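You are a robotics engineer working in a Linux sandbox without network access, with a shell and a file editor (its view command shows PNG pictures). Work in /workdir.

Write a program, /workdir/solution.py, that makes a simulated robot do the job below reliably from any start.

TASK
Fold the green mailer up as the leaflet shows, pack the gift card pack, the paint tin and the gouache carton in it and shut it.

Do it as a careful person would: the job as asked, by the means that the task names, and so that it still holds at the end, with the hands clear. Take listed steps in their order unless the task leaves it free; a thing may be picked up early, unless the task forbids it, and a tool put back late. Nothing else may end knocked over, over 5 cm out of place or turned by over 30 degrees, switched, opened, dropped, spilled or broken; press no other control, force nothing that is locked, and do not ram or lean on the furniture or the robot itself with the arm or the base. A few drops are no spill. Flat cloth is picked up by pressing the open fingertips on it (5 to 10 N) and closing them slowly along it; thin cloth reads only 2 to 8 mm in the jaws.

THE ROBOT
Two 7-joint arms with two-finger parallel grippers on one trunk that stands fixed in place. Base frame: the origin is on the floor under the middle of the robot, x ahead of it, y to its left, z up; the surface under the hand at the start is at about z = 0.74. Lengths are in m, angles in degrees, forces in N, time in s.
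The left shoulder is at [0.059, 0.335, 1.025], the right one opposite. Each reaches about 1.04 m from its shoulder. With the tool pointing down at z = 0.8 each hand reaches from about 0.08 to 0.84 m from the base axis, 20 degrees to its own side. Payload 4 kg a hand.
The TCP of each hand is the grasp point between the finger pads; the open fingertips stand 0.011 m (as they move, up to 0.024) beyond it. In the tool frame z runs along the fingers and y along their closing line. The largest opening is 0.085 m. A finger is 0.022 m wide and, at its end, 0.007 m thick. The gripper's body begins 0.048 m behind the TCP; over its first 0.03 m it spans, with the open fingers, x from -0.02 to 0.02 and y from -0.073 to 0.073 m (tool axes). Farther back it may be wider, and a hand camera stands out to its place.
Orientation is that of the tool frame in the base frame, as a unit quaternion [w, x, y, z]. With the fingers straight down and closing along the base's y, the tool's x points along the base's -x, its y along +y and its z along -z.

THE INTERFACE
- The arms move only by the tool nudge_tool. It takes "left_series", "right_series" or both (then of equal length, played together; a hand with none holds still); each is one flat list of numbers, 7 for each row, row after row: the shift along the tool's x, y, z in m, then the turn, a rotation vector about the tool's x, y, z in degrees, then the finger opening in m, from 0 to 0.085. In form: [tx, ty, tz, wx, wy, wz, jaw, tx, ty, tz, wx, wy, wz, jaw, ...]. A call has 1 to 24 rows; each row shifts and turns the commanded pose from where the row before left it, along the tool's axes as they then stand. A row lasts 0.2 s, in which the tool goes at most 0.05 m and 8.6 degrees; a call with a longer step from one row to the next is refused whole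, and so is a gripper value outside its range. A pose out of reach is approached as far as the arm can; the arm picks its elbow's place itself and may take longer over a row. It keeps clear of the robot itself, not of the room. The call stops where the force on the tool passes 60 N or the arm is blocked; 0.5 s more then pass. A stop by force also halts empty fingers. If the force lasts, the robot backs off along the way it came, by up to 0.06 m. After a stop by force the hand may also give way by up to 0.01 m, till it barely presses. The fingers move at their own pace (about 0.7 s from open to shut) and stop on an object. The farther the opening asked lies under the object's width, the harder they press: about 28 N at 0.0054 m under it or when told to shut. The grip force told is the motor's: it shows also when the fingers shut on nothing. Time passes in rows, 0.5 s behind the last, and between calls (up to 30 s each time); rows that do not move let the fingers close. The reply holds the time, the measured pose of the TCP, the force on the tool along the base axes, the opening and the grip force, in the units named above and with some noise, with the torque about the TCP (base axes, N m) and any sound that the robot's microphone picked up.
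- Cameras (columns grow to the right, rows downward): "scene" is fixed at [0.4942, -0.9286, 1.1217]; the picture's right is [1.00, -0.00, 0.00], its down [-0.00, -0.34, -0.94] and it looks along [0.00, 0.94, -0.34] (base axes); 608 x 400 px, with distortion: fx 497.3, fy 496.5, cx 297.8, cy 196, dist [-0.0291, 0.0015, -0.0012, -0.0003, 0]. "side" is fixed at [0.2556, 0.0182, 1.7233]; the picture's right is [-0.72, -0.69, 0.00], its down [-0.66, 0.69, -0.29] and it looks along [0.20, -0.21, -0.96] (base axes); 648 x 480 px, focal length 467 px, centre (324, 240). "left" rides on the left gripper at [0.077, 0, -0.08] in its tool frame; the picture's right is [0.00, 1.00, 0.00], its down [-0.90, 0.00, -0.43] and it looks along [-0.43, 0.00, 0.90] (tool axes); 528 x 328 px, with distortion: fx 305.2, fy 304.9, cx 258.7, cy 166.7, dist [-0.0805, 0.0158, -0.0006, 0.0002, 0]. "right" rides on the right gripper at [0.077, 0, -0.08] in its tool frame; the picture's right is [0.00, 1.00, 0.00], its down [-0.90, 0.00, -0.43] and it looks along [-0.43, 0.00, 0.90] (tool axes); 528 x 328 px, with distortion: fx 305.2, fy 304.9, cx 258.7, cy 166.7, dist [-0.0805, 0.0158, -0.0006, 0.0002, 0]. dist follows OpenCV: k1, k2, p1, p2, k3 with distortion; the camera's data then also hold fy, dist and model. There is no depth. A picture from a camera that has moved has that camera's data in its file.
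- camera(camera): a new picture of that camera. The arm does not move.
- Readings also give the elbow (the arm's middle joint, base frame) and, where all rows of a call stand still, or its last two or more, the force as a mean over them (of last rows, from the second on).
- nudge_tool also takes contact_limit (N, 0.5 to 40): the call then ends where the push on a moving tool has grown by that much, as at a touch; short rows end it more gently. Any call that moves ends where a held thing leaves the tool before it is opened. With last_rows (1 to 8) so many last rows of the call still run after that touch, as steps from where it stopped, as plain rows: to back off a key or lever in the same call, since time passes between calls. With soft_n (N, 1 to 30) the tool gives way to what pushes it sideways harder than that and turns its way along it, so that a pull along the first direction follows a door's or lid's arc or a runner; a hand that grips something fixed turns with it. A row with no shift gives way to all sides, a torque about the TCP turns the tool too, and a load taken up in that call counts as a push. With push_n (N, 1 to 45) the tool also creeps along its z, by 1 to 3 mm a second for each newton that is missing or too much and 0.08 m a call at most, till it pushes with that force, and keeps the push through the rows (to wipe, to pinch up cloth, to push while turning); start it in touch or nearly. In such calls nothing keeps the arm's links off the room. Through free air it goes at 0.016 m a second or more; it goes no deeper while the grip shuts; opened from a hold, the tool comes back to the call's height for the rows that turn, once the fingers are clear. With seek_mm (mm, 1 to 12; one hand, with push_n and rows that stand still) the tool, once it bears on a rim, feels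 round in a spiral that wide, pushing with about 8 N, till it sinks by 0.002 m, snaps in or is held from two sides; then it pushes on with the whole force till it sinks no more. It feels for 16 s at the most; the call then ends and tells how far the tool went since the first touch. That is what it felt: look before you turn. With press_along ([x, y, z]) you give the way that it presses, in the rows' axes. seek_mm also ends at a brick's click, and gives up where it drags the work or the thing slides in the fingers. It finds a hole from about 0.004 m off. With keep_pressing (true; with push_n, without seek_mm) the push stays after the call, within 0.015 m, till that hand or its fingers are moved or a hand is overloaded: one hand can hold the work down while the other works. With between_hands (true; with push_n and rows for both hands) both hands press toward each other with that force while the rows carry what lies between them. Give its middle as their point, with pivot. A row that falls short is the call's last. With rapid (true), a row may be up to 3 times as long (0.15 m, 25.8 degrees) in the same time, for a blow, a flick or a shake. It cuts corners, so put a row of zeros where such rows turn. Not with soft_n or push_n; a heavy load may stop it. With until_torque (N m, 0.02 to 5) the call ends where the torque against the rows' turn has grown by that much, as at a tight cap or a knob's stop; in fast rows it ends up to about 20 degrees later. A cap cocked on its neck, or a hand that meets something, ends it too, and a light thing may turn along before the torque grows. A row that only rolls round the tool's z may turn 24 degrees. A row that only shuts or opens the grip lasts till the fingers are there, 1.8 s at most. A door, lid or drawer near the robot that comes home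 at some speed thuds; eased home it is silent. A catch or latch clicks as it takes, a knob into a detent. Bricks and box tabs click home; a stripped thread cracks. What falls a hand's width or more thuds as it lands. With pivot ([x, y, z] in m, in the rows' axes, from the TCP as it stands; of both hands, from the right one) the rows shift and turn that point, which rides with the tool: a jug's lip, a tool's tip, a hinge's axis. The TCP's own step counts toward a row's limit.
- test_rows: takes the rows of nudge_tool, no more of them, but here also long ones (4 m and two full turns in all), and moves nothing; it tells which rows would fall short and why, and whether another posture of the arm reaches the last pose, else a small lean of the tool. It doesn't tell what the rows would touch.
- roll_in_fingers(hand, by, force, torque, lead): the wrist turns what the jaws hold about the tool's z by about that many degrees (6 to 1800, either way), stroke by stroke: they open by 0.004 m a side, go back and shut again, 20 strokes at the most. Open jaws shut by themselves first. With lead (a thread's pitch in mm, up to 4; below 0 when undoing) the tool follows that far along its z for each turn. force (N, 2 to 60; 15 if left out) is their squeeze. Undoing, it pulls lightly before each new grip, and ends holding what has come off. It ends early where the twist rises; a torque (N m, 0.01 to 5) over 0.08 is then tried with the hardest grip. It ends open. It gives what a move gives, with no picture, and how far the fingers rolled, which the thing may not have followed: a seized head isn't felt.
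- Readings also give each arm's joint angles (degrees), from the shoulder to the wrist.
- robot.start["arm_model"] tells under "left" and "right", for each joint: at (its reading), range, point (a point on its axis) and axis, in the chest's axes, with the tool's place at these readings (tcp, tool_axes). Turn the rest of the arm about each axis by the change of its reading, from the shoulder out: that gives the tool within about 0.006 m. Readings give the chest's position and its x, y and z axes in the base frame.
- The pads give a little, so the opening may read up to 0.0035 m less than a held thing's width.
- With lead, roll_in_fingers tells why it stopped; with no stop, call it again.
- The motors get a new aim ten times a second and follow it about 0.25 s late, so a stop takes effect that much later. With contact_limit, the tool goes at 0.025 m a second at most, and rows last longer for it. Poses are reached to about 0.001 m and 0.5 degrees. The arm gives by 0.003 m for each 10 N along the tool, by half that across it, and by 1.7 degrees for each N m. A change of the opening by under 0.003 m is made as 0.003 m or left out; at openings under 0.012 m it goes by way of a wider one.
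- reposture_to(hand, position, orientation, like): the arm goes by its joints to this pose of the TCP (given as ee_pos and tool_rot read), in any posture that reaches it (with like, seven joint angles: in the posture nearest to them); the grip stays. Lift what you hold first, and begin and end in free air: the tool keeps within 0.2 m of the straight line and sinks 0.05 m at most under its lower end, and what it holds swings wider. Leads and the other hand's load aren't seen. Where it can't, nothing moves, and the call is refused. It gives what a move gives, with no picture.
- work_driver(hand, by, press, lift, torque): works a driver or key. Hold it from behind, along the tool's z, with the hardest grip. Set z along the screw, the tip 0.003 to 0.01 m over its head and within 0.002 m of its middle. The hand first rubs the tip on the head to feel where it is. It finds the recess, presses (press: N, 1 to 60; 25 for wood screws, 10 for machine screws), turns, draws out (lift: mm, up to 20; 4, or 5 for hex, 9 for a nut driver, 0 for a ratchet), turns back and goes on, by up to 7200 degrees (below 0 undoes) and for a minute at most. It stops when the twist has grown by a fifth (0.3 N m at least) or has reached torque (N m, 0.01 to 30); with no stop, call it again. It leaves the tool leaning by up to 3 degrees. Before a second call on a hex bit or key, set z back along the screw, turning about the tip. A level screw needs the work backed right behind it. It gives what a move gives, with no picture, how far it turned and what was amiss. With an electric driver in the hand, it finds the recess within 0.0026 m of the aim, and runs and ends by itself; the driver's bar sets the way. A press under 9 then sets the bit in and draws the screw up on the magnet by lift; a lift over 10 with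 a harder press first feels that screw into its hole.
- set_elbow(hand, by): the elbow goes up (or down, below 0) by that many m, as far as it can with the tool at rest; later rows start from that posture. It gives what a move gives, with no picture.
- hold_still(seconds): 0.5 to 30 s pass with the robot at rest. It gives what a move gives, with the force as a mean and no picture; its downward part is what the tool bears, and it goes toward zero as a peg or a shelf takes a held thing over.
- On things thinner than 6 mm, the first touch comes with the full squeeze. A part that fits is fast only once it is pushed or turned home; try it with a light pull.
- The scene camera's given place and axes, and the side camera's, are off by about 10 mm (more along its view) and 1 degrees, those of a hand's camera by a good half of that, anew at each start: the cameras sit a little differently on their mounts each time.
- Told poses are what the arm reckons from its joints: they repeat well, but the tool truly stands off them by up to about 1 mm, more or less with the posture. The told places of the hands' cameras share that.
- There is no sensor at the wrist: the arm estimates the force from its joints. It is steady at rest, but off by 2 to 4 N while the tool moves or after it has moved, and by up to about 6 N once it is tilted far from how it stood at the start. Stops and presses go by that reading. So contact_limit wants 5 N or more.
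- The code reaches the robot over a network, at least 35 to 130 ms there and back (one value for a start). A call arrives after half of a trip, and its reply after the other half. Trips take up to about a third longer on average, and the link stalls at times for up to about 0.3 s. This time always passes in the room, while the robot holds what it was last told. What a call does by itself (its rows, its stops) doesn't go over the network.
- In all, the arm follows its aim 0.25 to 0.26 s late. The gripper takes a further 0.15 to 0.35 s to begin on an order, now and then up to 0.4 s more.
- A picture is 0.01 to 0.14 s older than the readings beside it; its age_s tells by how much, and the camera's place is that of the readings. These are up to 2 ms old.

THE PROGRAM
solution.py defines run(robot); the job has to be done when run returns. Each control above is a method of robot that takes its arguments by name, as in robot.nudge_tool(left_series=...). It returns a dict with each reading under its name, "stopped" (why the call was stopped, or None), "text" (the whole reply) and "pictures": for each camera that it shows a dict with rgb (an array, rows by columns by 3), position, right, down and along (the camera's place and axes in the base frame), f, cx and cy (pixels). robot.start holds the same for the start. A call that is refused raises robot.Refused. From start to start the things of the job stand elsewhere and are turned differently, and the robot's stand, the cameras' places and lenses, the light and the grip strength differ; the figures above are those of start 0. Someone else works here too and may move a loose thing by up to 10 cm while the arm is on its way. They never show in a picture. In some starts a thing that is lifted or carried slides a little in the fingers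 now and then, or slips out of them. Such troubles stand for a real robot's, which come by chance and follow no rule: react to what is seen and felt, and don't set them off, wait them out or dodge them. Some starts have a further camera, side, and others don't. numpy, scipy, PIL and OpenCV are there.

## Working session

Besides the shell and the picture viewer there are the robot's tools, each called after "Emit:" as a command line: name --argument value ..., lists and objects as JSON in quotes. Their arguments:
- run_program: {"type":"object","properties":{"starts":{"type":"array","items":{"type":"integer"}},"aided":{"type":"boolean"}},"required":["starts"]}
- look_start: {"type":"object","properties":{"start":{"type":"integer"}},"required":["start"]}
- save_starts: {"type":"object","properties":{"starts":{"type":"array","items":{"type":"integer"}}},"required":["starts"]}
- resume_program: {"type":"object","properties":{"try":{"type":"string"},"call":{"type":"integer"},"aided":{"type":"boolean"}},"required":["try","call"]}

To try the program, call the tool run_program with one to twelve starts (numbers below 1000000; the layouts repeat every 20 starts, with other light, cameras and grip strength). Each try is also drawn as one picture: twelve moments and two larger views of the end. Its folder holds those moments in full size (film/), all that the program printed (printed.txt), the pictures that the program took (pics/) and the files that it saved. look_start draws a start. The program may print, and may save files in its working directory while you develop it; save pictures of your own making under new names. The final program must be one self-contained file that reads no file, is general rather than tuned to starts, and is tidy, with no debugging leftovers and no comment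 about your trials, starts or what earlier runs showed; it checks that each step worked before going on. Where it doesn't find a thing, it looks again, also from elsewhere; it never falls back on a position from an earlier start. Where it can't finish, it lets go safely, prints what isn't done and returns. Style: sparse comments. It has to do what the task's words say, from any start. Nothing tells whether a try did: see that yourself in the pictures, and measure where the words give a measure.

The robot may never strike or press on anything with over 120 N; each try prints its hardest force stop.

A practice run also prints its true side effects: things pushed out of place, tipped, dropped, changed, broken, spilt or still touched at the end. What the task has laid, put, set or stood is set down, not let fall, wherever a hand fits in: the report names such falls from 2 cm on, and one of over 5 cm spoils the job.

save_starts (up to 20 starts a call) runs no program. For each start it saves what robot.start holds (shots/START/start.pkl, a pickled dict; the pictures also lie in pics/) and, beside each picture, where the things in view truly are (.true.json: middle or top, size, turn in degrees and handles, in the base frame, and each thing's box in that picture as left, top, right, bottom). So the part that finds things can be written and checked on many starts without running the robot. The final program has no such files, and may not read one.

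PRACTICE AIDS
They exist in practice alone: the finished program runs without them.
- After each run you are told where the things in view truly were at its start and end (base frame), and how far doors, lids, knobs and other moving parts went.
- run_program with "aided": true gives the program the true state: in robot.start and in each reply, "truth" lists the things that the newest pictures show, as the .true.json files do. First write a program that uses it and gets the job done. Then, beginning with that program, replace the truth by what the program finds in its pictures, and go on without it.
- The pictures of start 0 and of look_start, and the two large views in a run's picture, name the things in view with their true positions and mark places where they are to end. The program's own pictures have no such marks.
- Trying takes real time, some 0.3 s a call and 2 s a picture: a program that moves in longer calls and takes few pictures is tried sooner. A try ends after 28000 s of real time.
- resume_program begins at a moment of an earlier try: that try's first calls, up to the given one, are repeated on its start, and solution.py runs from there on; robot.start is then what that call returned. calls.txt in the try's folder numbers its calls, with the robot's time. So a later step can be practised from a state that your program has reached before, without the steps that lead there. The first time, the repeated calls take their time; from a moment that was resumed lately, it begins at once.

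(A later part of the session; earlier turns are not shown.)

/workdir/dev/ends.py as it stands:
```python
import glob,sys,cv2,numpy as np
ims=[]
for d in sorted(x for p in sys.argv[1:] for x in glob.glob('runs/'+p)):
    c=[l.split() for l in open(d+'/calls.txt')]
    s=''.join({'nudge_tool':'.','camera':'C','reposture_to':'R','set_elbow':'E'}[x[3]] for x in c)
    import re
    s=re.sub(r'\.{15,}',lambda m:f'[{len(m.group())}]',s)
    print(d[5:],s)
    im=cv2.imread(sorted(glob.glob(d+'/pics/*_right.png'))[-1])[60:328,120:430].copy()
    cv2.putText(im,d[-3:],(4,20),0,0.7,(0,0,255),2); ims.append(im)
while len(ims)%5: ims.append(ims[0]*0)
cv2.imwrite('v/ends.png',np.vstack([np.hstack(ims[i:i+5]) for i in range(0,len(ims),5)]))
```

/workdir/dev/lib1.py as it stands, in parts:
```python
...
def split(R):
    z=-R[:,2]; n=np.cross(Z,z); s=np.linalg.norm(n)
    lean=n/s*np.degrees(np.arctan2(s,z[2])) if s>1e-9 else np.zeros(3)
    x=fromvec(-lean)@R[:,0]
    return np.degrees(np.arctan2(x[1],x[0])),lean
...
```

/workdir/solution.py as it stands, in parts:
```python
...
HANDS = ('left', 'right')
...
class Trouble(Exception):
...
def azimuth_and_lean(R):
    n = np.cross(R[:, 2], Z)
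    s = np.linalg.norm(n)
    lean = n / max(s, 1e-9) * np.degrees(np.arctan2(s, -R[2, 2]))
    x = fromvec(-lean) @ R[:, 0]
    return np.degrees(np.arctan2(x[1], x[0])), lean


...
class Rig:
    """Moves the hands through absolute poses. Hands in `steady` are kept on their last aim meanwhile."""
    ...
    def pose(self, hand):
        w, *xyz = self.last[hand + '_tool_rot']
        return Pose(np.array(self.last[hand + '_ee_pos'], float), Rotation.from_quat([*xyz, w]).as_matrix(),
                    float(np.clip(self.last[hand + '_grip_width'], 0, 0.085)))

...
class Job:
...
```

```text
truly, at the end (base frame, m): green mailer middle [0.42, -0.21, 0.741], turned -90.0 degrees; gift card pack middle [0.424, -0.234, 0.751], turned 180.0 degrees; green mailer inside top [0.424, -0.21, 0.743], turned -90.0 degrees; paint tin middle [0.424, -0.241, 0.767], turned -180.0 degrees; gouache carton middle [0.423, -0.176, 0.752], turned 180.0 degrees; green mailer left wall top middle [0.42, -0.125, 0.804], turned to 91.8 degrees (shut 90.0, open 0.0); green mailer left outer wall middle [0.42, -0.122, 0.773], turned to 89.6 degrees (shut 90.0, open 0.0); green mailer right wall top middle [0.421, -0.295, 0.804], turned to 92.1 degrees (shut 90.0, open 0.0); green mailer left lid wing middle [0.422, -0.136, 0.779], turned to 97.9 degrees (shut 90.0, open 0.0); green mailer left inner wall middle [0.42, -0.129, 0.773], turned to 87.6 degrees (shut 90.0, open 0.0); green mailer left front ear middle [0.39, -0.125, 0.772], turned to 89.5 degrees (shut 90.0, open 0.0); green mailer left back ear middle [0.45, -0.125, 0.771], turned to 89.5 degrees (shut 90.0, open 0.0); green mailer right front ear middle [0.39, -0.295, 0.772], turned to 89.5 degrees (shut 90.0, open 0.0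); green mailer right outer wall middle [0.421, -0.299, 0.773], turned to 89.6 degrees (shut 90.0, open 0.0); green mailer right lid wing middle [0.422, -0.285, 0.779], turned to 96.5 degrees (shut 90.0, open 0.0); green mailer right inner wall middle [0.421, -0.292, 0.773], turned to 87.2 degrees (shut 90.0, open 0.0)
truly, parts that move: green mailer back wall turns from 90 (shut) to 0 (open) degrees: -0 at the start, -0 to 162 on the way, 91 at the end; green mailer lid turns from 90 (shut) to 0 (open) degrees: -0 at the start, -59.8 to 91.5 on the way, 91.4 at the end; green mailer right back ear turns from 90 (shut) to 0 (open) degrees: 0 at the start, -77 to 158.8 on the way, 89.5 at the end; green mailer right lid wing turns from 90 (shut) to 0 (open) degrees: 0 at the start, 0 to 168.6 on the way, 96.5 at the end; green mailer left back ear turns from 90 (shut) to 0 (open) degrees: 0 at the start, -77 to 157.2 on the way, 89.5 at the end; green mailer right outer wall turns from 90 (shut) to 0 (open) degrees: -0 at the start, -0 to 90.4 on the way, 89.6 at the end; green mailer left lid wing turns from 90 (shut) to 0 (open) degrees: 0 at the start, 0 to 171.2 on the way, 97.9 at the end; green mailer tuck flap turns from 90 (shut) to 0 (open) degrees: -0 at the start, -0.5 to 113 on the way, 88.1 at the end
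The mailer is folded, packed and shut.

start 144: the program ran to its end; ended at 552 s after 299 calls; force stops 0; side effects: none; picture: runs/084_start144/film.png
truly, at the start (base frame, m): green mailer middle [0.453, -0.18, 0.741], turned -98.0 degrees; gift card pack middle [0.484, 0.228, 0.752], turned -92.0 degrees; green mailer inside top [0.457, -0.181, 0.743], turned -98.0 degrees; paint tin middle [0.394, 0.227, 0.752], turned -87.0 degrees; gouache carton middle [0.567, 0.228, 0.753], turned -88.0 degrees; goods tray middle [0.479, 0.228, 0.745], turned -90.0 degrees; green mailer front wall middle [0.369, -0.169, 0.741], turned to 0.0 degrees (shut 90.0, open 0.0); green mailer left outer wall middle [0.469, -0.061, 0.741], turned to -0.0 degrees (shut 90.0, open 0.0); green mailer left front ear middle [0.385, -0.061, 0.741], turned to -0.0 degrees (shut 90.0, open 0.0); green mailer back wall middle [0.538, -0.192, 0.741], turned to -0.0 degrees (shut 90.0, open 0.0); green mailer left wall top middle [0.474, -0.027, 0.741], turned to 0.0 degrees (shut 90.0, open 0.0); green mailer left back ear middle [0.551, -0.084, 0.741], turned to 0.0 degrees (shut 90.0, open 0.0); green mailer left inner wall middle [0.479, 0.007, 0.741], turned to 0.0 degrees (shut 90.0, open 0.0); green mailer right outer wall middle [0.437, -0.299, 0.741], turned to -0.0 degrees (shut 90.0, open 0.0); green mailer right front ear middle [0.355, -0.276, 0.741], turned to -0.0 degrees (shut 90.0, open 0.0); green mailer right back ear middle [0.522, -0.299, 0.741], turned to 0.0 degrees (shut 90.0, open 0.0)
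truly, at the end (base frame, m): green mailer middle [0.419, -0.21, 0.741], turned -90.0 degrees; gift card pack middle [0.422, -0.232, 0.751], turned 180.0 degrees; green mailer inside top [0.423, -0.21, 0.743], turned -90.0 degrees; paint tin middle [0.423, -0.239, 0.767], turned 179.0 degrees; gouache carton middle [0.423, -0.176, 0.752], turned 180.0 degrees; green mailer left wall top middle [0.419, -0.125, 0.805], turned to 90.1 degrees (shut 90.0, open 0.0); green mailer left outer wall middle [0.419, -0.121, 0.773], turned to 89.6 degrees (shut 90.0, open 0.0); green mailer right wall top middle [0.419, -0.295, 0.805], turned to 86.8 degrees (shut 90.0, open 0.0); green mailer left lid wing middle [0.421, -0.135, 0.779], turned to 95.8 degrees (shut 90.0, open 0.0); green mailer left inner wall middle [0.419, -0.129, 0.774], turned to 89.3 degrees (shut 90.0, open 0.0); green mailer left front ear middle [0.389, -0.125, 0.772], turned to 89.5 degrees (shut 90.0, open 0.0); green mailer left back ear middle [0.449, -0.125, 0.771], turned to 89.5 degrees (shut 90.0, open 0.0); green mailer right front ear middle [0.389, -0.295, 0.772], turned to 89.5 degrees (shut 90.0, open 0.0); green mailer right outer wall middle [0.419, -0.299, 0.773], turned to 89.6 degrees (shut 90.0, open 0.0); green mailer right lid wing middle [0.42, -0.285, 0.779], turned to 95.8 degrees (shut 90.0, open 0.0); green mailer right inner wall middle [0.419, -0.291, 0.774], turned to 92.6 degrees (shut 90.0, open 0.0)
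truly, parts that move: green mailer front wall turns from 90 (shut) to 0 (open) degrees: 0 at the start, 0 to 104.1 on the way, 89.3 at the end; green mailer left outer wall turns from 90 (shut) to 0 (open) degrees: -0 at the start, -0 to 90.4 on the way, 89.6 at the end; green mailer left front ear turns from 90 (shut) to 0 (open) degrees: -0 at the start, -0 to 155.7 on the way, 89.5 at the end; green mailer back wall turns from 90 (shut) to 0 (open) degrees: -0 at the start, -0 to 161.8 on the way, 91.1 at the end; green mailer left wall top turns from 90 (shut) to 0 (open) degrees: 0 at the start, 0 to 99.6 on the way, 90.1 at the end; green mailer left back ear turns from 90 (shut) to 0 (open) degrees: 0 at the start, -76.2 to 155.1 on the way, 89.5 at the end; green mailer left inner wall turns from 90 (shut) to 0 (open) degrees: 0 at the start, 0 to 107.8 on the way, 89.3 at the end; green mailer right outer wall turns from 90 (shut) to 0 (open) degrees: -0 at the start, -0 to 90.4 on the way, 89.6 at the end
The mailer is folded, packed and shut.

start 145: the program ran to its end; ended at 529 s after 288 calls; force stops 0; side effects: none; picture: runs/084_start145/film.png
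truly, at the start (base frame, m): green mailer middle [0.522, -0.192, 0.741], turned -134.0 degrees; gift card pack middle [0.507, 0.229, 0.752], turned -81.0 degrees; green mailer inside top [0.525, -0.194, 0.743], turned -134.0 degrees; paint tin middle [0.418, 0.212, 0.752], turned -76.0 degrees; gouache carton middle [0.588, 0.245, 0.753], turned -77.0 degrees; goods tray middle [0.502, 0.228, 0.745], turned -79.0 degrees; green mailer front wall middle [0.461, -0.133, 0.741], turned to 0.0 degrees (shut 90.0, open 0.0); green mailer back wall middle [0.585, -0.251, 0.741], turned to -0.0 degrees (shut 90.0, open 0.0); green mailer right outer wall middle [0.44, -0.278, 0.741], turned to -0.0 degrees (shut 90.0, open 0.0); green mailer right front ear middle [0.387, -0.212, 0.741], turned to -0.0 degrees (shut 90.0, open 0.0); green mailer right back ear middle [0.508, -0.328, 0.741], turned to 0.0 degrees (shut 90.0, open 0.0); green mailer right wall top middle [0.416, -0.304, 0.741], turned to 0.0 degrees (shut 90.0, open 0.0); green mailer left outer wall middle [0.605, -0.105, 0.741], turned to -0.0 degrees (shut 90.0, open 0.0); green mailer left front ear middle [0.536, -0.055, 0.741], turned to -0.0 degrees (shut 90.0, open 0.0); green mailer left back ear middle [0.658, -0.171, 0.741], turned to 0.0 degrees (shut 90.0, open 0.0); green mailer right inner wall middle [0.392, -0.329, 0.741], turned to 0.0 degrees (shut 90.0, open 0.0)
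truly, at the end (base frame, m): green mailer middle [0.42, -0.213, 0.741], turned -90.0 degrees; gift card pack middle [0.422, -0.233, 0.751], turned -180.0 degrees; green mailer inside top [0.424, -0.213, 0.743], turned -90.0 degrees; paint tin middle [0.423, -0.24, 0.767], turned 180.0 degrees; gouache carton middle [0.419, 0.113, 0.755], turned -178.0 degrees; goods tray middle [0.502, 0.228, 0.745], turned -79.0 degrees; green mailer right lid wing middle [0.48, -0.287, 0.862], turned to 96.0 degrees (shut 90.0, open 0.0); green mailer right wall top middle [0.42, -0.298, 0.804], turned to 92.7 degrees (shut 90.0, open 0.0); green mailer tuck flap middle [0.516, -0.212, 0.922], turned to 48.6 degrees (shut 90.0, open 0.0); green mailer right front ear middle [0.39, -0.298, 0.772], turned to 89.5 degrees (shut 90.0, open 0.0); green mailer right outer wall middle [0.42, -0.301, 0.773], turned to 89.6 degrees (shut 90.0, open 0.0); green mailer right inner wall middle [0.42, -0.294, 0.773], turned to 86.7 degrees (shut 90.0, open 0.0); green mailer left wall top middle [0.42, -0.128, 0.804], turned to 91.6 degrees (shut 90.0, open 0.0); green mailer left outer wall middle [0.42, -0.124, 0.773], turned to 89.6 degrees (shut 90.0, open 0.0); green mailer right back ear middle [0.45, -0.298, 0.771], turned to 89.5 degrees (shut 90.0, open 0.0); green mailer left lid wing middle [0.479, -0.138, 0.862], turned to 96.0 degrees (shut 90.0, open 0.0)
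truly, parts that move: green mailer front wall turns from 90 (shut) to 0 (open) degrees: 0 at the start, 0 to 104.7 on the way, 90.2 at the end; green mailer back wall turns from 90 (shut) to 0 (open) degrees: -0 at the start, -0 to 162.2 on the way, 90.3 at the end; green mailer right outer wall turns from 90 (shut) to 0 (open) degrees: -0 at the start, -0.1 to 90.4 on the way, 89.6 at the end; green mailer right front ear turns from 90 (shut) to 0 (open) degrees: -0 at the start, -0 to 155.6 on the way, 89.5 at the end; green mailer right back ear turns from 90 (shut) to 0 (open) degrees: 0 at the start, -77.6 to 153 on the way, 89.5 at the end; green mailer right wall top turns from 90 (shut) to 0 (open) degrees: 0 at the start, 0 to 98.3 on the way, 92.7 at the end; green mailer left outer wall turns from 90 (shut) to 0 (open) degrees: -0 at the start, -0 to 90.4 on the way, 89.6 at the end; green mailer left front ear turns from 90 (shut) to 0 (open) degrees: -0 at the start, -0 to 158.6 on the way, 89.5 at the end
Stopped, as the mailer does not stay in its place. Not done: pack the goods; shut the lid

start 146: the program ran to its end; ended at 39 s after 18 calls; force stops 0; side effects: none; picture: runs/084_start146/film.png
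truly, at the start (base frame, m): green mailer middle [0.446, -0.134, 0.741], turned -118.0 degrees; gift card pack middle [0.448, 0.199, 0.752], turned -112.0 degrees; green mailer inside top [0.45, -0.135, 0.743], turned -118.0 degrees; paint tin middle [0.363, 0.23, 0.752], turned -107.0 degrees; gouache carton middle [0.526, 0.172, 0.753], turned -108.0 degrees; goods tray middle [0.443, 0.201, 0.745], turned -110.0 degrees; green mailer back wall middle [0.522, -0.174, 0.741], turned to -0.0 degrees (shut 90.0, open 0.0); green mailer lid middle [0.595, -0.214, 0.741], turned to -0.0 degrees (shut 90.0, open 0.0); green mailer left back ear middle [0.572, -0.078, 0.741], turned to 0.0 degrees (shut 90.0, open 0.0); green mailer right back ear middle [0.469, -0.269, 0.741], turned to 0.0 degrees (shut 90.0, open 0.0); green mailer left lid wing middle [0.643, -0.126, 0.741], turned to 0.0 degrees (shut 90.0, open 0.0); green mailer left outer wall middle [0.503, -0.028, 0.741], turned to -0.0 degrees (shut 90.0, open 0.0); green mailer right lid wing middle [0.548, -0.302, 0.741], turned to 0.0 degrees (shut 90.0, open 0.0); green mailer right outer wall middle [0.389, -0.239, 0.741], turned to -0.0 degrees (shut 90.0, open 0.0); green mailer left wall top middle [0.52, 0.003, 0.741], turned to 0.0 degrees (shut 90.0, open 0.0); green mailer front wall middle [0.371, -0.093, 0.741], turned to 0.0 degrees (shut 90.0, open 0.0)
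truly, at the end (base frame, m): green mailer middle [0.446, -0.134, 0.741], turned -118.0 degrees; gift card pack middle [0.448, 0.199, 0.752], turned -112.0 degrees; green mailer inside top [0.45, -0.135, 0.743], turned -118.0 degrees; paint tin middle [0.363, 0.23, 0.752], turned -107.0 degrees; gouache carton middle [0.526, 0.172, 0.753], turned -108.0 degrees; green mailer left front ear middle [0.424, 0.002, 0.741], turned to -0.0 degrees (shut 90.0, open 0.0); green mailer left wall top middle [0.52, 0.003, 0.741], turned to 0.0 degrees (shut 90.0, open 0.0); green mailer left outer wall middle [0.503, -0.028, 0.741], turned to -0.0 degrees (shut 90.0, open 0.0); green mailer left inner wall middle [0.536, 0.033, 0.741], turned to 0.0 degrees (shut 90.0, open 0.0); green mailer right outer wall middle [0.389, -0.239, 0.741], turned to -0.0 degrees (shut 90.0, open 0.0); green mailer right back ear middle [0.469, -0.269, 0.741], turned to 0.0 degrees (shut 90.0, open 0.0); green mailer back wall middle [0.522, -0.174, 0.741], turned to -0.0 degrees (shut 90.0, open 0.0); green mailer right wall top middle [0.373, -0.27, 0.741], turned to 0.0 degrees (shut 90.0, open 0.0); green mailer front wall middle [0.371, -0.093, 0.741], turned to 0.0 degrees (shut 90.0, open 0.0); green mailer right front ear middle [0.321, -0.189, 0.741], turned to -0.0 degrees (shut 90.0, open 0.0); green mailer right inner wall middle [0.357, -0.3, 0.741], turned to 0.0 degrees (shut 90.0, open 0.0)
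truly, parts that move: green mailer back wall turns from 90 (shut) to 0 (open) degrees: -0 at the start, -0 to -0 on the way, -0 at the end; green mailer lid turns from 90 (shut) to 0 (open) degrees: -0 at the start, -0 to -0 on the way, -0 at the end; green mailer left back ear turns from 90 (shut) to 0 (open) degrees: 0 at the start, 0 to 0 on the way, 0 at the end; green mailer right back ear turns from 90 (shut) to 0 (open) degrees: 0 at the start, 0 to 0 on the way, 0 at the end; green mailer left lid wing turns from 90 (shut) to 0 (open) degrees: 0 at the start, 0 to 0 on the way, 0 at the end; green mailer left outer wall turns from 90 (shut) to 0 (open) degrees: -0 at the start, -0 to -0 on the way, -0 at the end; green mailer right lid wing turns from 90 (shut) to 0 (open) degrees: 0 at the start, 0 to 0 on the way, 0 at the end; green mailer right outer wall turns from 90 (shut) to 0 (open) degrees: -0 at the start, -0 to -0 on the way, -0 at the end
Stopped, as a move fell short: out of reach. Not done: raise the front wall; raise the back wall; roll the right side; roll the left side; fold the lid's wings and flap; pack the goods; shut the lid

start 147: the program ran to its end; ended at 588 s after 308 calls; force stops 0; side effects: none; picture: runs/084_start147/film.png
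truly, at the start (base frame, m): green mailer middle [0.366, -0.242, 0.741], turned -91.0 degrees; gift card pack middle [0.443, 0.133, 0.752], turned -83.0 degrees; green mailer inside top [0.37, -0.242, 0.743], turned -91.0 degrees; paint tin middle [0.354, 0.119, 0.752], turned -78.0 degrees; gouache carton middle [0.525, 0.146, 0.753], turned -79.0 degrees; green mailer right lid wing middle [0.534, -0.345, 0.741], turned to 0.0 degrees (shut 90.0, open 0.0); green mailer right back ear middle [0.448, -0.352, 0.741], turned to 0.0 degrees (shut 90.0, open 0.0); green mailer lid middle [0.535, -0.244, 0.741], turned to -0.0 degrees (shut 90.0, open 0.0); green mailer back wall middle [0.451, -0.243, 0.741], turned to -0.0 degrees (shut 90.0, open 0.0); green mailer right outer wall middle [0.364, -0.362, 0.741], turned to -0.0 degrees (shut 90.0, open 0.0); green mailer right wall top middle [0.363, -0.397, 0.741], turned to 0.0 degrees (shut 90.0, open 0.0); goods tray middle [0.438, 0.133, 0.745], turned -81.0 degrees; green mailer tuck flap middle [0.615, -0.246, 0.741], turned to -0.0 degrees (shut 90.0, open 0.0); green mailer right inner wall middle [0.363, -0.431, 0.741], turned to 0.0 degrees (shut 90.0, open 0.0); green mailer left lid wing middle [0.537, -0.144, 0.741], turned to 0.0 degrees (shut 90.0, open 0.0); green mailer right front ear middle [0.28, -0.35, 0.741], turned to -0.0 degrees (shut 90.0, open 0.0)
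truly, at the end (base frame, m): green mailer middle [0.421, -0.208, 0.741], turned -90.0 degrees; gift card pack middle [0.42, -0.232, 0.751], turned 180.0 degrees; green mailer inside top [0.425, -0.208, 0.743], turned -90.0 degrees; paint tin middle [0.419, -0.237, 0.767], turned 179.0 degrees; gouache carton middle [0.42, -0.174, 0.752], turned 180.0 degrees; green mailer left wall top middle [0.421, -0.123, 0.804], turned to 91.7 degrees (shut 90.0, open 0.0); green mailer left outer wall middle [0.421, -0.119, 0.773], turned to 89.6 degrees (shut 90.0, open 0.0); green mailer right wall top middle [0.42, -0.293, 0.804], turned to 92.8 degrees (shut 90.0, open 0.0); green mailer left lid wing middle [0.422, -0.134, 0.779], turned to 98.0 degrees (shut 90.0, open 0.0); green mailer left inner wall middle [0.421, -0.126, 0.773], turned to 87.6 degrees (shut 90.0, open 0.0); green mailer left front ear middle [0.39, -0.123, 0.772], turned to 89.5 degrees (shut 90.0, open 0.0); green mailer left back ear middle [0.45, -0.123, 0.771], turned to 89.5 degrees (shut 90.0, open 0.0); green mailer right front ear middle [0.39, -0.293, 0.772], turned to 89.5 degrees (shut 90.0, open 0.0); green mailer right outer wall middle [0.42, -0.296, 0.773], turned to 89.6 degrees (shut 90.0, open 0.0); green mailer right lid wing middle [0.422, -0.282, 0.779], turned to 96.6 degrees (shut 90.0, open 0.0); green mailer right inner wall middle [0.42, -0.289, 0.773], turned to 86.5 degrees (shut 90.0, open 0.0)
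truly, parts that move: green mailer right lid wing turns from 90 (shut) to 0 (open) degrees: 0 at the start, 0 to 170.4 on the way, 96.6 at the end; green mailer right back ear turns from 90 (shut) to 0 (open) degrees: 0 at the start, -76.9 to 156.5 on the way, 89.5 at the end; green mailer lid turns from 90 (shut) to 0 (open) degrees: -0 at the start, -59.7 to 91.4 on the way, 91.4 at the end; green mailer back wall turns from 90 (shut) to 0 (open) degrees: -0 at the start, -0 to 162 on the way, 91.1 at the end; green mailer right outer wall turns from 90 (shut) to 0 (open) degrees: -0 at the start, -0 to 90.4 on the way, 89.6 at the end; green mailer right wall top turns from 90 (shut) to 0 (open) degrees: 0 at the start, 0 to 99.3 on the way, 92.8 at the end; green mailer tuck flap turns from 90 (shut) to 0 (open) degrees: -0 at the start, -0.5 to 115.4 on the way, 88.2 at the end; green mailer right inner wall turns from 90 (shut) to 0 (open) degrees: 0 at the start, 0 to 110 on the way, 86.5 at the end
The mailer is folded, packed and shut.

start 148: the program ran to its end; ended at 574 s after 309 calls; force stops 0; side effects: none; picture: runs/084_start148/film.png
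truly, at the start (base frame, m): green mailer middle [0.476, -0.147, 0.741], turned -61.0 degrees; gift card pack middle [0.527, 0.204, 0.752], turned -111.0 degrees; green mailer inside top [0.48, -0.145, 0.743], turned -61.0 degrees; paint tin middle [0.442, 0.233, 0.752], turned -106.0 degrees; gouache carton middle [0.606, 0.177, 0.753], turned -107.0 degrees; green mailer front wall middle [0.402, -0.189, 0.741], turned to 0.0 degrees (shut 90.0, open 0.0); green mailer left front ear middle [0.35, -0.093, 0.741], turned to -0.0 degrees (shut 90.0, open 0.0); green mailer right front ear middle [0.456, -0.283, 0.741], turned to -0.0 degrees (shut 90.0, open 0.0); green mailer left outer wall middle [0.418, -0.042, 0.741], turned to -0.0 degrees (shut 90.0, open 0.0); green mailer right outer wall middle [0.535, -0.252, 0.741], turned to -0.0 degrees (shut 90.0, open 0.0); green mailer back wall middle [0.551, -0.106, 0.741], turned to -0.0 degrees (shut 90.0, open 0.0); goods tray middle [0.523, 0.205, 0.745], turned -109.0 degrees; green mailer left wall top middle [0.401, -0.012, 0.741], turned to 0.0 degrees (shut 90.0, open 0.0); green mailer right wall top middle [0.552, -0.283, 0.741], turned to 0.0 degrees (shut 90.0, open 0.0); green mailer left back ear middle [0.497, -0.011, 0.741], turned to 0.0 degrees (shut 90.0, open 0.0); green mailer right back ear middle [0.603, -0.201, 0.741], turned to 0.0 degrees (shut 90.0, open 0.0)
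truly, at the end (base frame, m): green mailer middle [0.42, -0.21, 0.741], turned -90.0 degrees; gift card pack middle [0.42, -0.235, 0.751], turned 179.0 degrees; green mailer inside top [0.424, -0.21, 0.743], turned -90.0 degrees; paint tin middle [0.422, -0.241, 0.767], turned 179.0 degrees; gouache carton middle [0.421, -0.176, 0.752], turned 180.0 degrees; green mailer left wall top middle [0.421, -0.125, 0.804], turned to 91.7 degrees (shut 90.0, open 0.0); green mailer left outer wall middle [0.421, -0.121, 0.773], turned to 89.6 degrees (shut 90.0, open 0.0); green mailer right wall top middle [0.42, -0.295, 0.804], turned to 92.8 degrees (shut 90.0, open 0.0); green mailer left lid wing middle [0.422, -0.136, 0.779], turned to 97.2 degrees (shut 90.0, open 0.0); green mailer left inner wall middle [0.421, -0.129, 0.773], turned to 87.6 degrees (shut 90.0, open 0.0); green mailer left front ear middle [0.39, -0.125, 0.772], turned to 89.5 degrees (shut 90.0, open 0.0); green mailer left back ear middle [0.45, -0.125, 0.771], turned to 89.5 degrees (shut 90.0, open 0.0); green mailer right front ear middle [0.389, -0.295, 0.772], turned to 89.5 degrees (shut 90.0, open 0.0); green mailer right outer wall middle [0.42, -0.298, 0.773], turned to 89.6 degrees (shut 90.0, open 0.0); green mailer right lid wing middle [0.421, -0.284, 0.779], turned to 97.0 degrees (shut 90.0, open 0.0); green mailer right inner wall middle [0.42, -0.291, 0.773], turned to 86.5 degrees (shut 90.0, open 0.0)
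truly, parts that move: green mailer front wall turns from 90 (shut) to 0 (open) degrees: 0 at the start, 0 to 103.8 on the way, 89.3 at the end; green mailer left front ear turns from 90 (shut) to 0 (open) degrees: -0 at the start, -0 to 156.2 on the way, 89.5 at the end; green mailer right front ear turns from 90 (shut) to 0 (open) degrees: -0 at the start, -0 to 155.4 on the way, 89.5 at the end; green mailer left outer wall turns from 90 (shut) to 0 (open) degrees: -0 at the start, -0 to 90.4 on the way, 89.6 at the end; green mailer right outer wall turns from 90 (shut) to 0 (open) degrees: -0 at the start, -0 to 90.4 on the way, 89.6 at the end; green mailer back wall turns from 90 (shut) to 0 (open) degrees: -0 at the start, -0 to 161.8 on the way, 91.1 at the end; green mailer left wall top turns from 90 (shut) to 0 (open) degrees: 0 at the start, 0 to 99.6 on the way, 91.7 at the end; green mailer right wall top turns from 90 (shut) to 0 (open) degrees: 0 at the start, 0 to 99 on the way, 92.8 at the end
The mailer is folded, packed and shut.

start 149: the program ran to its end; ended at 590 s after 328 calls; force stops 0; side effects: none; picture: runs/084_start149/film.png
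truly, at the start (base frame, m): green mailer middle [0.4, -0.213, 0.741], turned -118.0 degrees; gift card pack middle [0.437, 0.161, 0.752], turned -78.0 degrees; green mailer inside top [0.404, -0.215, 0.743], turned -118.0 degrees; paint tin middle [0.35, 0.14, 0.752], turned -73.0 degrees; gouache carton middle [0.518, 0.181, 0.753], turned -74.0 degrees; goods tray middle [0.433, 0.16, 0.745], turned -76.0 degrees; green mailer back wall middle [0.476, -0.254, 0.741], turned to -0.0 degrees (shut 90.0, open 0.0); green mailer left back ear middle [0.526, -0.157, 0.741], turned to 0.0 degrees (shut 90.0, open 0.0); green mailer lid middle [0.55, -0.293, 0.741], turned to -0.0 degrees (shut 90.0, open 0.0); green mailer left lid wing middle [0.597, -0.205, 0.741], turned to 0.0 degrees (shut 90.0, open 0.0); green mailer left outer wall middle [0.457, -0.108, 0.741], turned to -0.0 degrees (shut 90.0, open 0.0); green mailer left inner wall middle [0.489, -0.047, 0.741], turned to 0.0 degrees (shut 90.0, open 0.0); green mailer left wall top middle [0.473, -0.077, 0.741], turned to 0.0 degrees (shut 90.0, open 0.0); green mailer right back ear middle [0.424, -0.349, 0.741], turned to 0.0 degrees (shut 90.0, open 0.0); green mailer right lid wing middle [0.503, -0.382, 0.741], turned to 0.0 degrees (shut 90.0, open 0.0); green mailer tuck flap middle [0.621, -0.331, 0.741], turned to -0.0 degrees (shut 90.0, open 0.0)
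truly, at the end (base frame, m): green mailer middle [0.42, -0.21, 0.741], turned -90.0 degrees; gift card pack middle [0.424, -0.237, 0.751], turned 180.0 degrees; green mailer inside top [0.424, -0.21, 0.743], turned -90.0 degrees; paint tin middle [0.426, -0.242, 0.767], turned 179.0 degrees; gouache carton middle [0.425, -0.176, 0.752], turned 180.0 degrees; green mailer left wall top middle [0.419, -0.125, 0.804], turned to 91.8 degrees (shut 90.0, open 0.0); green mailer right wall top middle [0.42, -0.295, 0.804], turned to 92.0 degrees (shut 90.0, open 0.0); green mailer left outer wall middle [0.419, -0.121, 0.773], turned to 89.6 degrees (shut 90.0, open 0.0); green mailer left lid wing middle [0.42, -0.136, 0.779], turned to 98.0 degrees (shut 90.0, open 0.0); green mailer left inner wall middle [0.419, -0.128, 0.773], turned to 87.6 degrees (shut 90.0, open 0.0); green mailer left front ear middle [0.389, -0.125, 0.772], turned to 89.5 degrees (shut 90.0, open 0.0); green mailer left back ear middle [0.449, -0.125, 0.771], turned to 89.5 degrees (shut 90.0, open 0.0); green mailer right front ear middle [0.389, -0.295, 0.772], turned to 89.5 degrees (shut 90.0, open 0.0); green mailer right outer wall middle [0.42, -0.298, 0.773], turned to 89.6 degrees (shut 90.0, open 0.0); green mailer right lid wing middle [0.421, -0.284, 0.779], turned to 96.8 degrees (shut 90.0, open 0.0); green mailer right inner wall middle [0.42, -0.291, 0.773], turned to 87.3 degrees (shut 90.0, open 0.0)
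truly, parts that move: green mailer back wall turns from 90 (shut) to 0 (open) degrees: -0 at the start, -0 to 162.2 on the way, 91.1 at the end; green mailer left back ear turns from 90 (shut) to 0 (open) degrees: 0 at the start, -77.4 to 156.5 on the way, 89.5 at the end; green mailer lid turns from 90 (shut) to 0 (open) degrees: -0 at the start, -60 to 91.4 on the way, 91.4 at the end; green mailer left lid wing turns from 90 (shut) to 0 (open) degrees: 0 at the start, 0 to 171 on the way, 98 at the end; green mailer left outer wall turns from 90 (shut) to 0 (open) degrees: -0 at the start, -0 to 90.4 on the way, 89.6 at the end; green mailer left inner wall turns from 90 (shut) to 0 (open) degrees: 0 at the start, 0 to 107.2 on the way, 87.6 at the end; green mailer left wall top turns from 90 (shut) to 0 (open) degrees: 0 at the start, 0 to 99.6 on the way, 91.8 at the end; green mailer right back ear turns from 90 (shut) to 0 (open) degrees: 0 at the start, -77.4 to 155.7 on the way, 89.5 at the end
The mailer is folded, packed and shut.
```

```bash
cd /workdir && sed -n 36,176p src/d.py; cat runs/084_start146/calls.txt; ls runs/084_start146/pics | grep png | tr '\n' ' '; python3 dev/ends.py '084_start145'; ls runs/084_start145/pics | grep png | tail -30 | tr '\n' ' '
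```

```text
class Job:
    def __init__(self, robot):
        self.rig = Rig(robot)
        self.B = self.edge = self.clutter = self.load = None

    # -- finding things

    def survey(self):
        """Finds the blank, the table's edge and the goods, and calibrates the hand cameras on the blank."""
        g = self.rig
        g.posture('left', upright(0.45, 0.22, 1.08, 180), [-10, 26, -38, 84, 16, 76, 151])
        g.posture('right', upright(0.45, -0.26, 1.08, 180), [-34, 35, -77, 85, 34, 86, 138])
        views = [((0.42, 0.05, 180), (0.44, -0.26, 180)), ((0.42, 0.05, -90), (0.42, -0.33, -90)),
                 ((0.42, 0.20, 90), (0.42, -0.04, 90))]
        for z in (1.10, 1.13, 1.16):
            shots = []
            for view in views:
                g.move(**{h: [upright(x, y, z, az)] * 3 for h, (x, y, az) in zip(HANDS, view)})
                shots += g.look(*HANDS)
            views.reverse()
            for mount in g.mounts.values():
                mount[:] = 0
            rough = search(shots[1::2], Frame(0.45, -0.15, 0), BLANK, 200, 180)
            self.B, share = fit(shots, rough, BLANK, list(g.mounts.values()))
            self.edge = table_edge(shots)
            if share > 0.75 and self.edge:
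                self.clutter = clutter(shots, self.B, self.edge)
                return
        raise Trouble("the blank or the table's edge is not to be seen")

    def sight(self, model, eyes, least):
        """Where the mailer is seen, also when it has been moved; None if the pictures don't show it."""
        shots = self.rig.look(*eyes)
        B, share = fit(shots, self.B, model)
        if share < least:
            B, share = fit(shots, search(shots, self.B, model, 120, 48), model)
        return B if share >= least else None

    def unmoved(self, model, eyes, least, mm, degrees):
        B, share = fit(self.rig.look(*eyes), self.B, model)
        return share >= least and B.near(self.B, mm, degrees)

    def sight_blank(self):
        F = Frame(*self.B.o[:2], -90)
        for z in (150, 200, 260):
            self.rig.move(left=[F.tool((-115, 0, z), 125, jaw=85)] * 3, right=[F.tool((115, 0, z), 55, jaw=85)] * 3)
            B = self.sight(BLANK, HANDS, 0.6)
            if B:
                return B
        raise Trouble('the blank is not to be seen')

    # -- front and back wall

    def slide_route(self, goal):
        """The way to slide the blank to the goal that keeps it farthest from the other things and the trunk."""
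        B = self.B

        def cost(way):
            crowding = sum(np.sum(np.clip(25 - gap_to_blank(F, self.clutter), 0, None) ** 2) for F in way)
            overhang = sum(max(0, 190 - 1000 * F.point(BLANK[0])[:, 0].min()) ** 2 for F in way)
            return crowding + 10 * overhang + 30 * len(way)

        vias = [Frame(x, y, yaw) for x in (B.o[0], goal.o[0] + 0.05) for y in (B.o[1], goal.o[1] - 0.02)
                for yaw in (B.yaw, goal.yaw)]
        return min([B.way_to(goal)] + [B.way_to(via) + via.way_to(goal) for via in vias], key=cost)

    def slide_to_edge(self):
        """Slides the blank under two fingertips till its front wall overhangs the table."""
        g, goal = self.rig, Frame(self.edge + 0.101, -0.23, -90)

        def tips(F, z):
            half = wrap(goal.yaw - B.yaw) / 2
            v = np.clip(2 * half, -40, 40)
            return {'left': F.tool((-120, -v, z - 2), 100 + half, 14, 185 + half),
                    'right': F.tool((120, v, z), 70 + half, 15, 70 + half)}

        for _ in range(6):
            B = self.B = self.sight_blank()
            if 1000 * abs(B.o[0] - goal.o[0]) + abs(wrap(B.yaw - goal.yaw)) < 5 and B.near(goal, 20, 3):
                return
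            g.move(**tips(B, 90))
            if not self.unmoved(BLANK, HANDS, 0.4, 12, 5):
                continue
            g.move(**tips(B, 15))
            g.move(step=5, **tips(B, 0))
            way = self.slide_route(Frame(*(goal.o + 0.1 * (goal.o - B.o))[:2], goal.yaw + 0.1 * wrap(goal.yaw - B.yaw)))
            g.move(step=12, **{h: [tips(F, 0)[h] for F in way] for h in HANDS})
            g.move(**tips(way[-1], 50))
            self.B = goal
        raise Trouble("the blank would not slide to the table's edge")

    def raise_front(self):
        """Hooks the overhanging front wall up with one finger and pinches it."""
        g = self.rig

        def hook(angle, gap, dip=11, jaw=70):
            p = (-62, -54 - 63 * cosd(angle) - gap, HINGE + 63 * sind(angle))
            return B.tool(p, 0, 15, -90, jaw, (0, jaw / 2, -dip))

        for _ in range(3):
            self.slide_to_edge()
            B = self.B
            g.move(left=drawn(hook(0, 5), 80), right=B.tool((-20, 60, 70), 135, 35, 45))
            g.move(left=drawn(hook(0, 5), 20), right=B.tool((-55, 42, 20), 135, 35, 45))
            if not self.unmoved(BLANK, HANDS, 0.3, 5, 3):
                g.move(**{h: moved(g.aim[h], Z * 100) for h in HANDS})
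                continue
            g.move(step=6, left=hook(0, 5), right=B.tool((-55, 42, -1), 135, 35, 45))
            g.steady = {'right'}
            g.move(step=2, left=hook(0, -3))
            g.move(step=4, left=[hook(*w) for w in ((8, -3), (20, -2.5), (35, -2), (50, -1.5), (75, -1.5))])
            g.move(step=4, left=[hook(75, -1.5, 25, jaw) for jaw in (70, 40, 14)])
            g.move(left=front_grip(B, 75))
            g.steady = {'left'}
            g.move(right=drawn(g.cmd['right'], 100))
            if self.holds('left'):
                return
            self.let_go('left')
        raise Trouble('the front wall could not be picked up')

    def holds(self, hand, low=1.5, high=5):
        return low < self.rig.opening(hand) < high

    def let_go(self, hand):
        g = self.rig
        g.steady.discard(hand)
        g.move(**{hand: [jawed(g.aim[hand], 24)] * 2})
        g.move(**{hand: drawn(g.aim[hand], 70)})

    def carry(self, hand, x, y, yaw, **others):
        g, B, goal = self.rig, self.B, Frame(x, y, yaw)
        way = [B.carry(g.aim[hand], F) for F in B.way_to(goal)]
        g.move(**{hand: [moved(pose, Z * 0.5) for pose in way] + way[-1:]}, **others)
        self.B = goal
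        if not self.holds(hand, high=12):
            raise Trouble('the mailer slipped out of the fingers')

    def bend_back(self):
        """Pins the lid and swings the base up, which starts the back wall's crease."""
        g, B = self.rig, self.B

1 1.7 s reposture_to
2 4.3 s reposture_to
3 6.5 s nudge_tool
4 6.5 s camera
5 6.6 s camera
6 11.9 s nudge_tool
7 14.9 s nudge_tool
8 15.1 s camera
9 15.2 s camera
10 20.5 s nudge_tool
11 21.2 s nudge_tool
12 21.3 s camera
13 21.4 s camera
14 29.6 s nudge_tool
15 30.8 s nudge_tool
16 33.9 s nudge_tool
17 35.0 s nudge_tool
18 38.8 s nudge_tool
000_left.png 000_right.png 000_scene.png 000_side.png 005_left.png 006_right.png 010_left.png 011_right.png 015_left.png 016_right.png 084_start145 RR.CC..CC..CC.CC.CC......CC.CC.....CC..CC[27]C[129]C.CC.C...C.C.C....C.C.....C...C.C.C....C.C.....C...C.C.C....C.C...C..C.C...C..C.C...C.....
049_right.png 086_right.png 236_right.png 238_left.png 239_right.png 241_right.png 245_left.png 248_left.png 250_left.png 255_right.png 257_right.png 263_left.png 268_left.png 270_left.png 272_left.png 277_right.png 279_right.png 286_left.png 290_left.png 292_left.png 294_left.png 299_right.png 302_right.png 306_right.png 309_right.png 311_right.png 315_right.png 318_right.png 320_right.png 325_right.png 
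```

View /workdir/runs/084_start146/film.png

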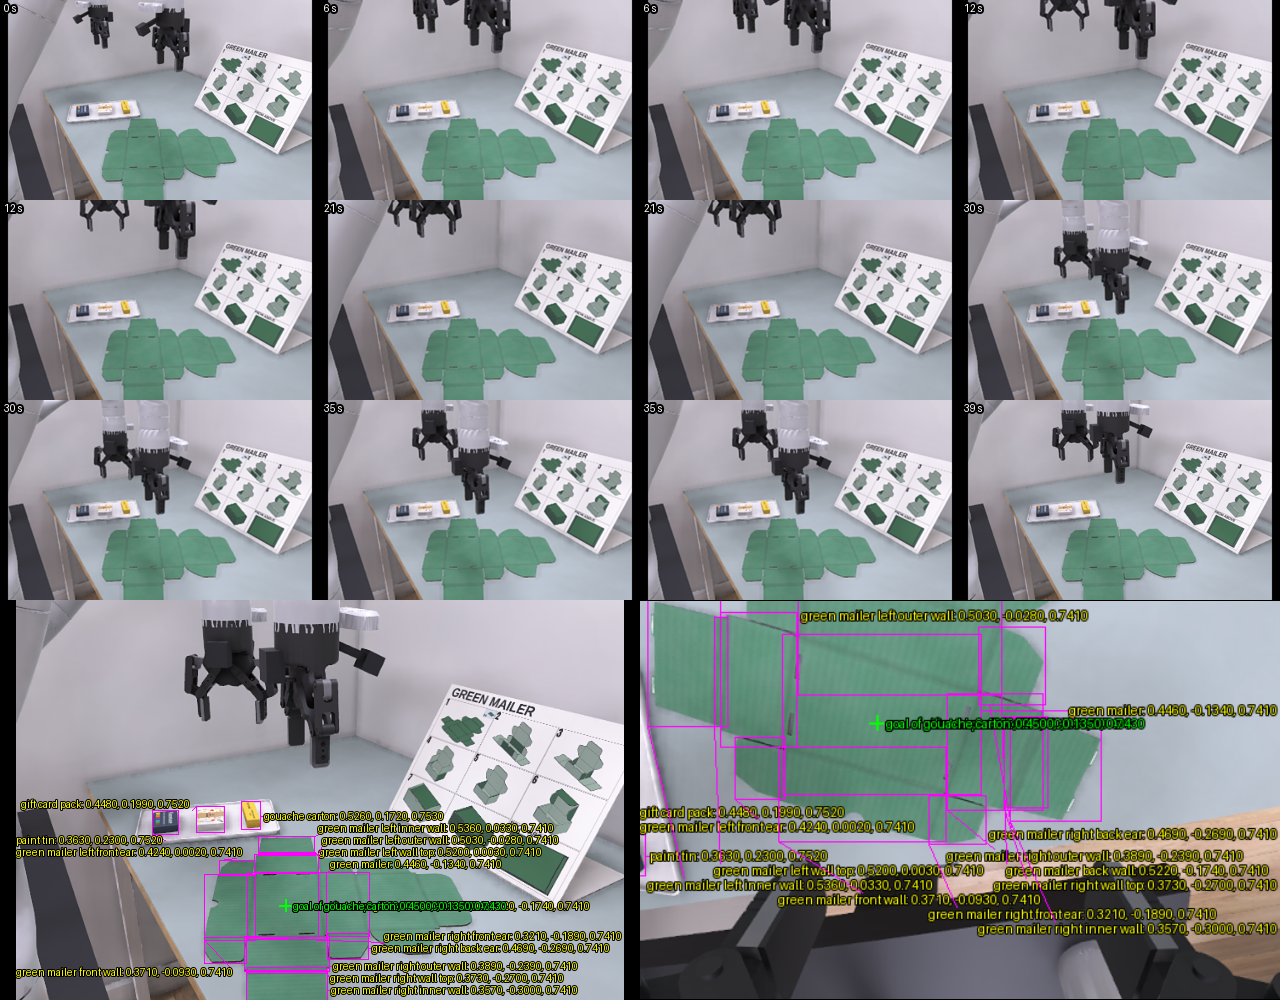

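```bash
cd /workdir && ./mk.py dbg && cat >> solution.py <<'E'
_g2 = Rig.go
def _g3(self, *a, **kw):
    r = _g2(self, *a, **kw)
    print(self.last['time'], r, [(h, np.round(self.last[h + '_joint angles']).tolist(), self.pose(h).p.round(3).tolist(), round(azimuth_and_lean(self.pose(h).R)[0]), self.aim[h].p.round(3).tolist(), round(azimuth_and_lean(self.aim[h].R)[0])) for h in HANDS])
    if r: print(self.last['text'])
    return r
Rig.go = _g3
def _stop(self, *a): raise Trouble('enough')
Job.slide_route = _stop
E
python3 - <<'E'
import glob,cv2,numpy as np,json
fs=[f'runs/084_start145/pics/{k}_right.png' for k in (241,255,257,277,279,299,302,306,309,311,318,320)]
ims=[]
for f in fs:
    im=cv2.imread(f)
    cv2.putText(im,f.split('/')[-1][:-4],(4,20),0,0.7,(0,0,255),2); ims.append(cv2.resize(im,(396,246)))
cv2.imwrite('v/s145.png',np.vstack([np.hstack(ims[i:i+4]) for i in range(0,12,4)]))
E
sed -n 60,178p src/b.py
```

```text
def outline(shot, B, model):
    """Model points that lie on its outline in this picture, their pixels and the outward normals there."""
    cover = silhouette(shot, B, model)
    pts, ways = map(np.array, zip(*[(p, way) for panel in model for run, way in border(panel) for p in run[1:]]))
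    q = shot.pixel(B.point(pts))
    t = shot.pixel(B.point(pts + ways)) - q
    n = t[:, ::-1] * [1, -1] / (np.linalg.norm(t, axis=1)[:, None] + 1e-9)
    ahead, behind = [sum(sample(cover, q + n * d) > 0.2 for d in ds) for ds in ((2.2, 4), (-2.2, -4))]
    ok = shot.inside(q, 5) & (np.abs(ahead - behind) == 2)
    return pts[ok], q[ok], (n * np.sign(behind - ahead)[:, None])[ok]


def edges(shot, B, model, reach):
    """Where the green ends within `reach` pixels of the outline, and the number of places looked at."""
    pts, q, n = outline(shot, B, model)
    t, k = np.arange(-reach - 3, reach + 3.1, 0.5), np.arange(len(q))
    line = q[:, None] + n[:, None] * t[:, None]
    g = sample(shot.green, line)
    before, after = g[:, :-12], g[:, 12:]
    fall = (g[:, 4:-8] - g[:, 8:-4]) * (before > np.maximum(after + 0.25, GREEN)) * (after < GREEN)
    i = np.argmax(fall * (1 - 0.3 * np.abs(t[6:-6]) / reach), 1)
    window = sample(shot.excess, line)[k[:, None], i[:, None] + np.arange(13)]
    high, low = window[:, :2].mean(1, keepdims=True), window[:, -2:].mean(1, keepdims=True)
    q = q + n * (t[i] - 0.25 + np.clip((window - low) / np.maximum(high - low, 1), 0, 1).sum(1) / 2)[:, None]
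    ok = (fall[k, i] > 0.08) & shot.inside(q, 4)
    return pts[ok], q[ok], n[ok], len(k)


def fit(shots, B, model, mounts=()):
    """Refines B, and the camera mounts given, till the outline lies on the edges seen; also the share that does."""
    prior = np.r_[0.01, 0.01, 0.01, 1, np.tile([0.025] * 3 + [1.6] * 3, len(mounts))]

    def shifted(x):
        return Frame(B.o[0] + x[0] / 1000, B.o[1] + x[1] / 1000, B.yaw + x[2])

    def gaps(x):
        change = {id(m): x[4 + 6 * i:10 + 6 * i] for i, m in enumerate(mounts)}
        return x[3] + np.concatenate([
            ((s.pixel(shifted(x).point(pts), s.mount + change.get(id(s.mount), 0)) - q) * n).sum(1)
            for s, (pts, q, n, _) in zip(shots, seen)])

    for reach in (18, 12, 7, 4, 4):
        seen = [edges(s, B, model, reach) for s in shots]
        x = np.zeros(len(prior))
        r = gaps(x)
        if len(r) < 15:
            return B, 0
        J = np.array([(gaps(d * 0.01) - r) / 0.01 for d in np.eye(len(x))]).T
        for _ in range(8):
            w = 1 / (1 + ((r + J @ x) * 5 / reach) ** 2)
            x = -np.linalg.solve(J.T @ (J * w[:, None]) + np.diag(prior),
                                 J.T @ (w * r) + prior * np.r_[np.zeros(4), np.ravel(mounts)])
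        r, B = gaps(x), shifted(x)
        for i, m in enumerate(mounts):
            m += x[4 + 6 * i:10 + 6 * i]
    return B, (np.abs(r) < 1.8).sum() / sum(looked for *_, looked in seen)


def search(shots, B, model, span, turn):
    """The frame within span (mm) and turn (degrees) of B at which the model lies most on green."""
    dots = []
    for panel in model:
        middle = panel.mean(0)
        axes = np.linalg.svd(panel - middle)[2][:2]
        flat, k = np.float32((panel - middle) @ axes.T), np.arange(-300., 300, 20)
        dots += [middle + [a, b] @ axes for a in k for b in k if cv2.pointPolygonTest(flat, (a, b), False) > 0]
    k = np.linspace(-span, span, 27) / 1000
    shifts, yaws = np.stack(np.meshgrid(k, k, 0), -1).reshape(-1, 1, 3), B.yaw + np.arange(-turn, turn + 1, 4)
    score = np.zeros((len(yaws), len(shifts)))
    for s in shots:
        gain = cv2.GaussianBlur(np.float32(s.green > GREEN), (0, 0), 3) - 0.4
        for row, yaw in zip(score, yaws):
            q = s.pixel(Frame(*B.o[:2], yaw).point(dots) + shifts)
            ok = s.inside(q)
            q = (q * ok[..., None]).astype(int)
            row += (gain[q[..., 1], q[..., 0]] * ok).sum(1)
    i, j = np.unravel_index(score.argmax(), score.shape)
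    return Frame(*(B.o + shifts[j, 0])[:2], wrap(yaws[i]))


def table_edge(shots):
    """x of the table's near edge: the farthest of the long lines that run across in front of the robot."""
    xs, ys, steps = np.arange(0.12, 0.42, 0.001), np.arange(-0.5, 0.4, 0.004), []
    for s in shots:
        im, ok = s.plan(xs, ys)
        im = np.log(cv2.blur(im, (5, 1)) + 10)
        steps.append(np.where(ok[4:] & ok[:-4], np.linalg.norm(im[4:] - im[:-4], axis=2), np.nan))
    line = np.array([np.nanmedian(row) if np.isfinite(row).sum() > 100 else 0 for row in np.hstack(steps)])
    strong = np.flatnonzero(line > 0.12)
    if not len(strong):
        return None
    near = slice(max(strong[-1] - 8, 0), strong[-1] + 3)
    return np.average(xs[2:-2][near], weights=line[near] ** 2)


def gap_to_blank(B, points):
    shape = np.float32(BLANK[0][:, :2])
    return np.array([-cv2.pointPolygonTest(shape, (u, v), True) for u, v, _ in B.local(points)])


def clutter(shots, B, edge):
    """Points of the table at which the views agree that something stands beside the blank."""
    xs, ys = np.arange(edge + 0.02, 0.9, 0.003), np.arange(-0.62, 0.3, 0.003)
    busy, seen = np.zeros((2, len(xs), len(ys)))
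    for s in shots:
        im, ok = s.plan(xs, ys)
        grey = cv2.GaussianBlur(im.mean(2), (0, 0), 0.7)
        ok = cv2.erode(np.uint8(ok & (grey > 60)), np.ones((5, 5))) > 0
        contrast = cv2.morphologyEx(np.log(grey + 10), cv2.MORPH_GRADIENT, np.ones((3, 3)))
        busy += ok & (cv2.dilate(contrast, np.ones((3, 3))) > 0.09)
        seen += ok
    solid = cv2.erode(np.uint8((seen >= 2) & (busy > 0.7 * seen)), np.ones((4, 4)))
    i, j = 3 * np.array(np.nonzero(solid[::3, ::3]))
    points = np.c_[xs[i], ys[j], np.full(len(i), TABLE)]
    return points[gap_to_blank(B, points) > 14]


# Sizes in mm. `seat` is where the underside belongs in the mailer, the length running from front to back.
```

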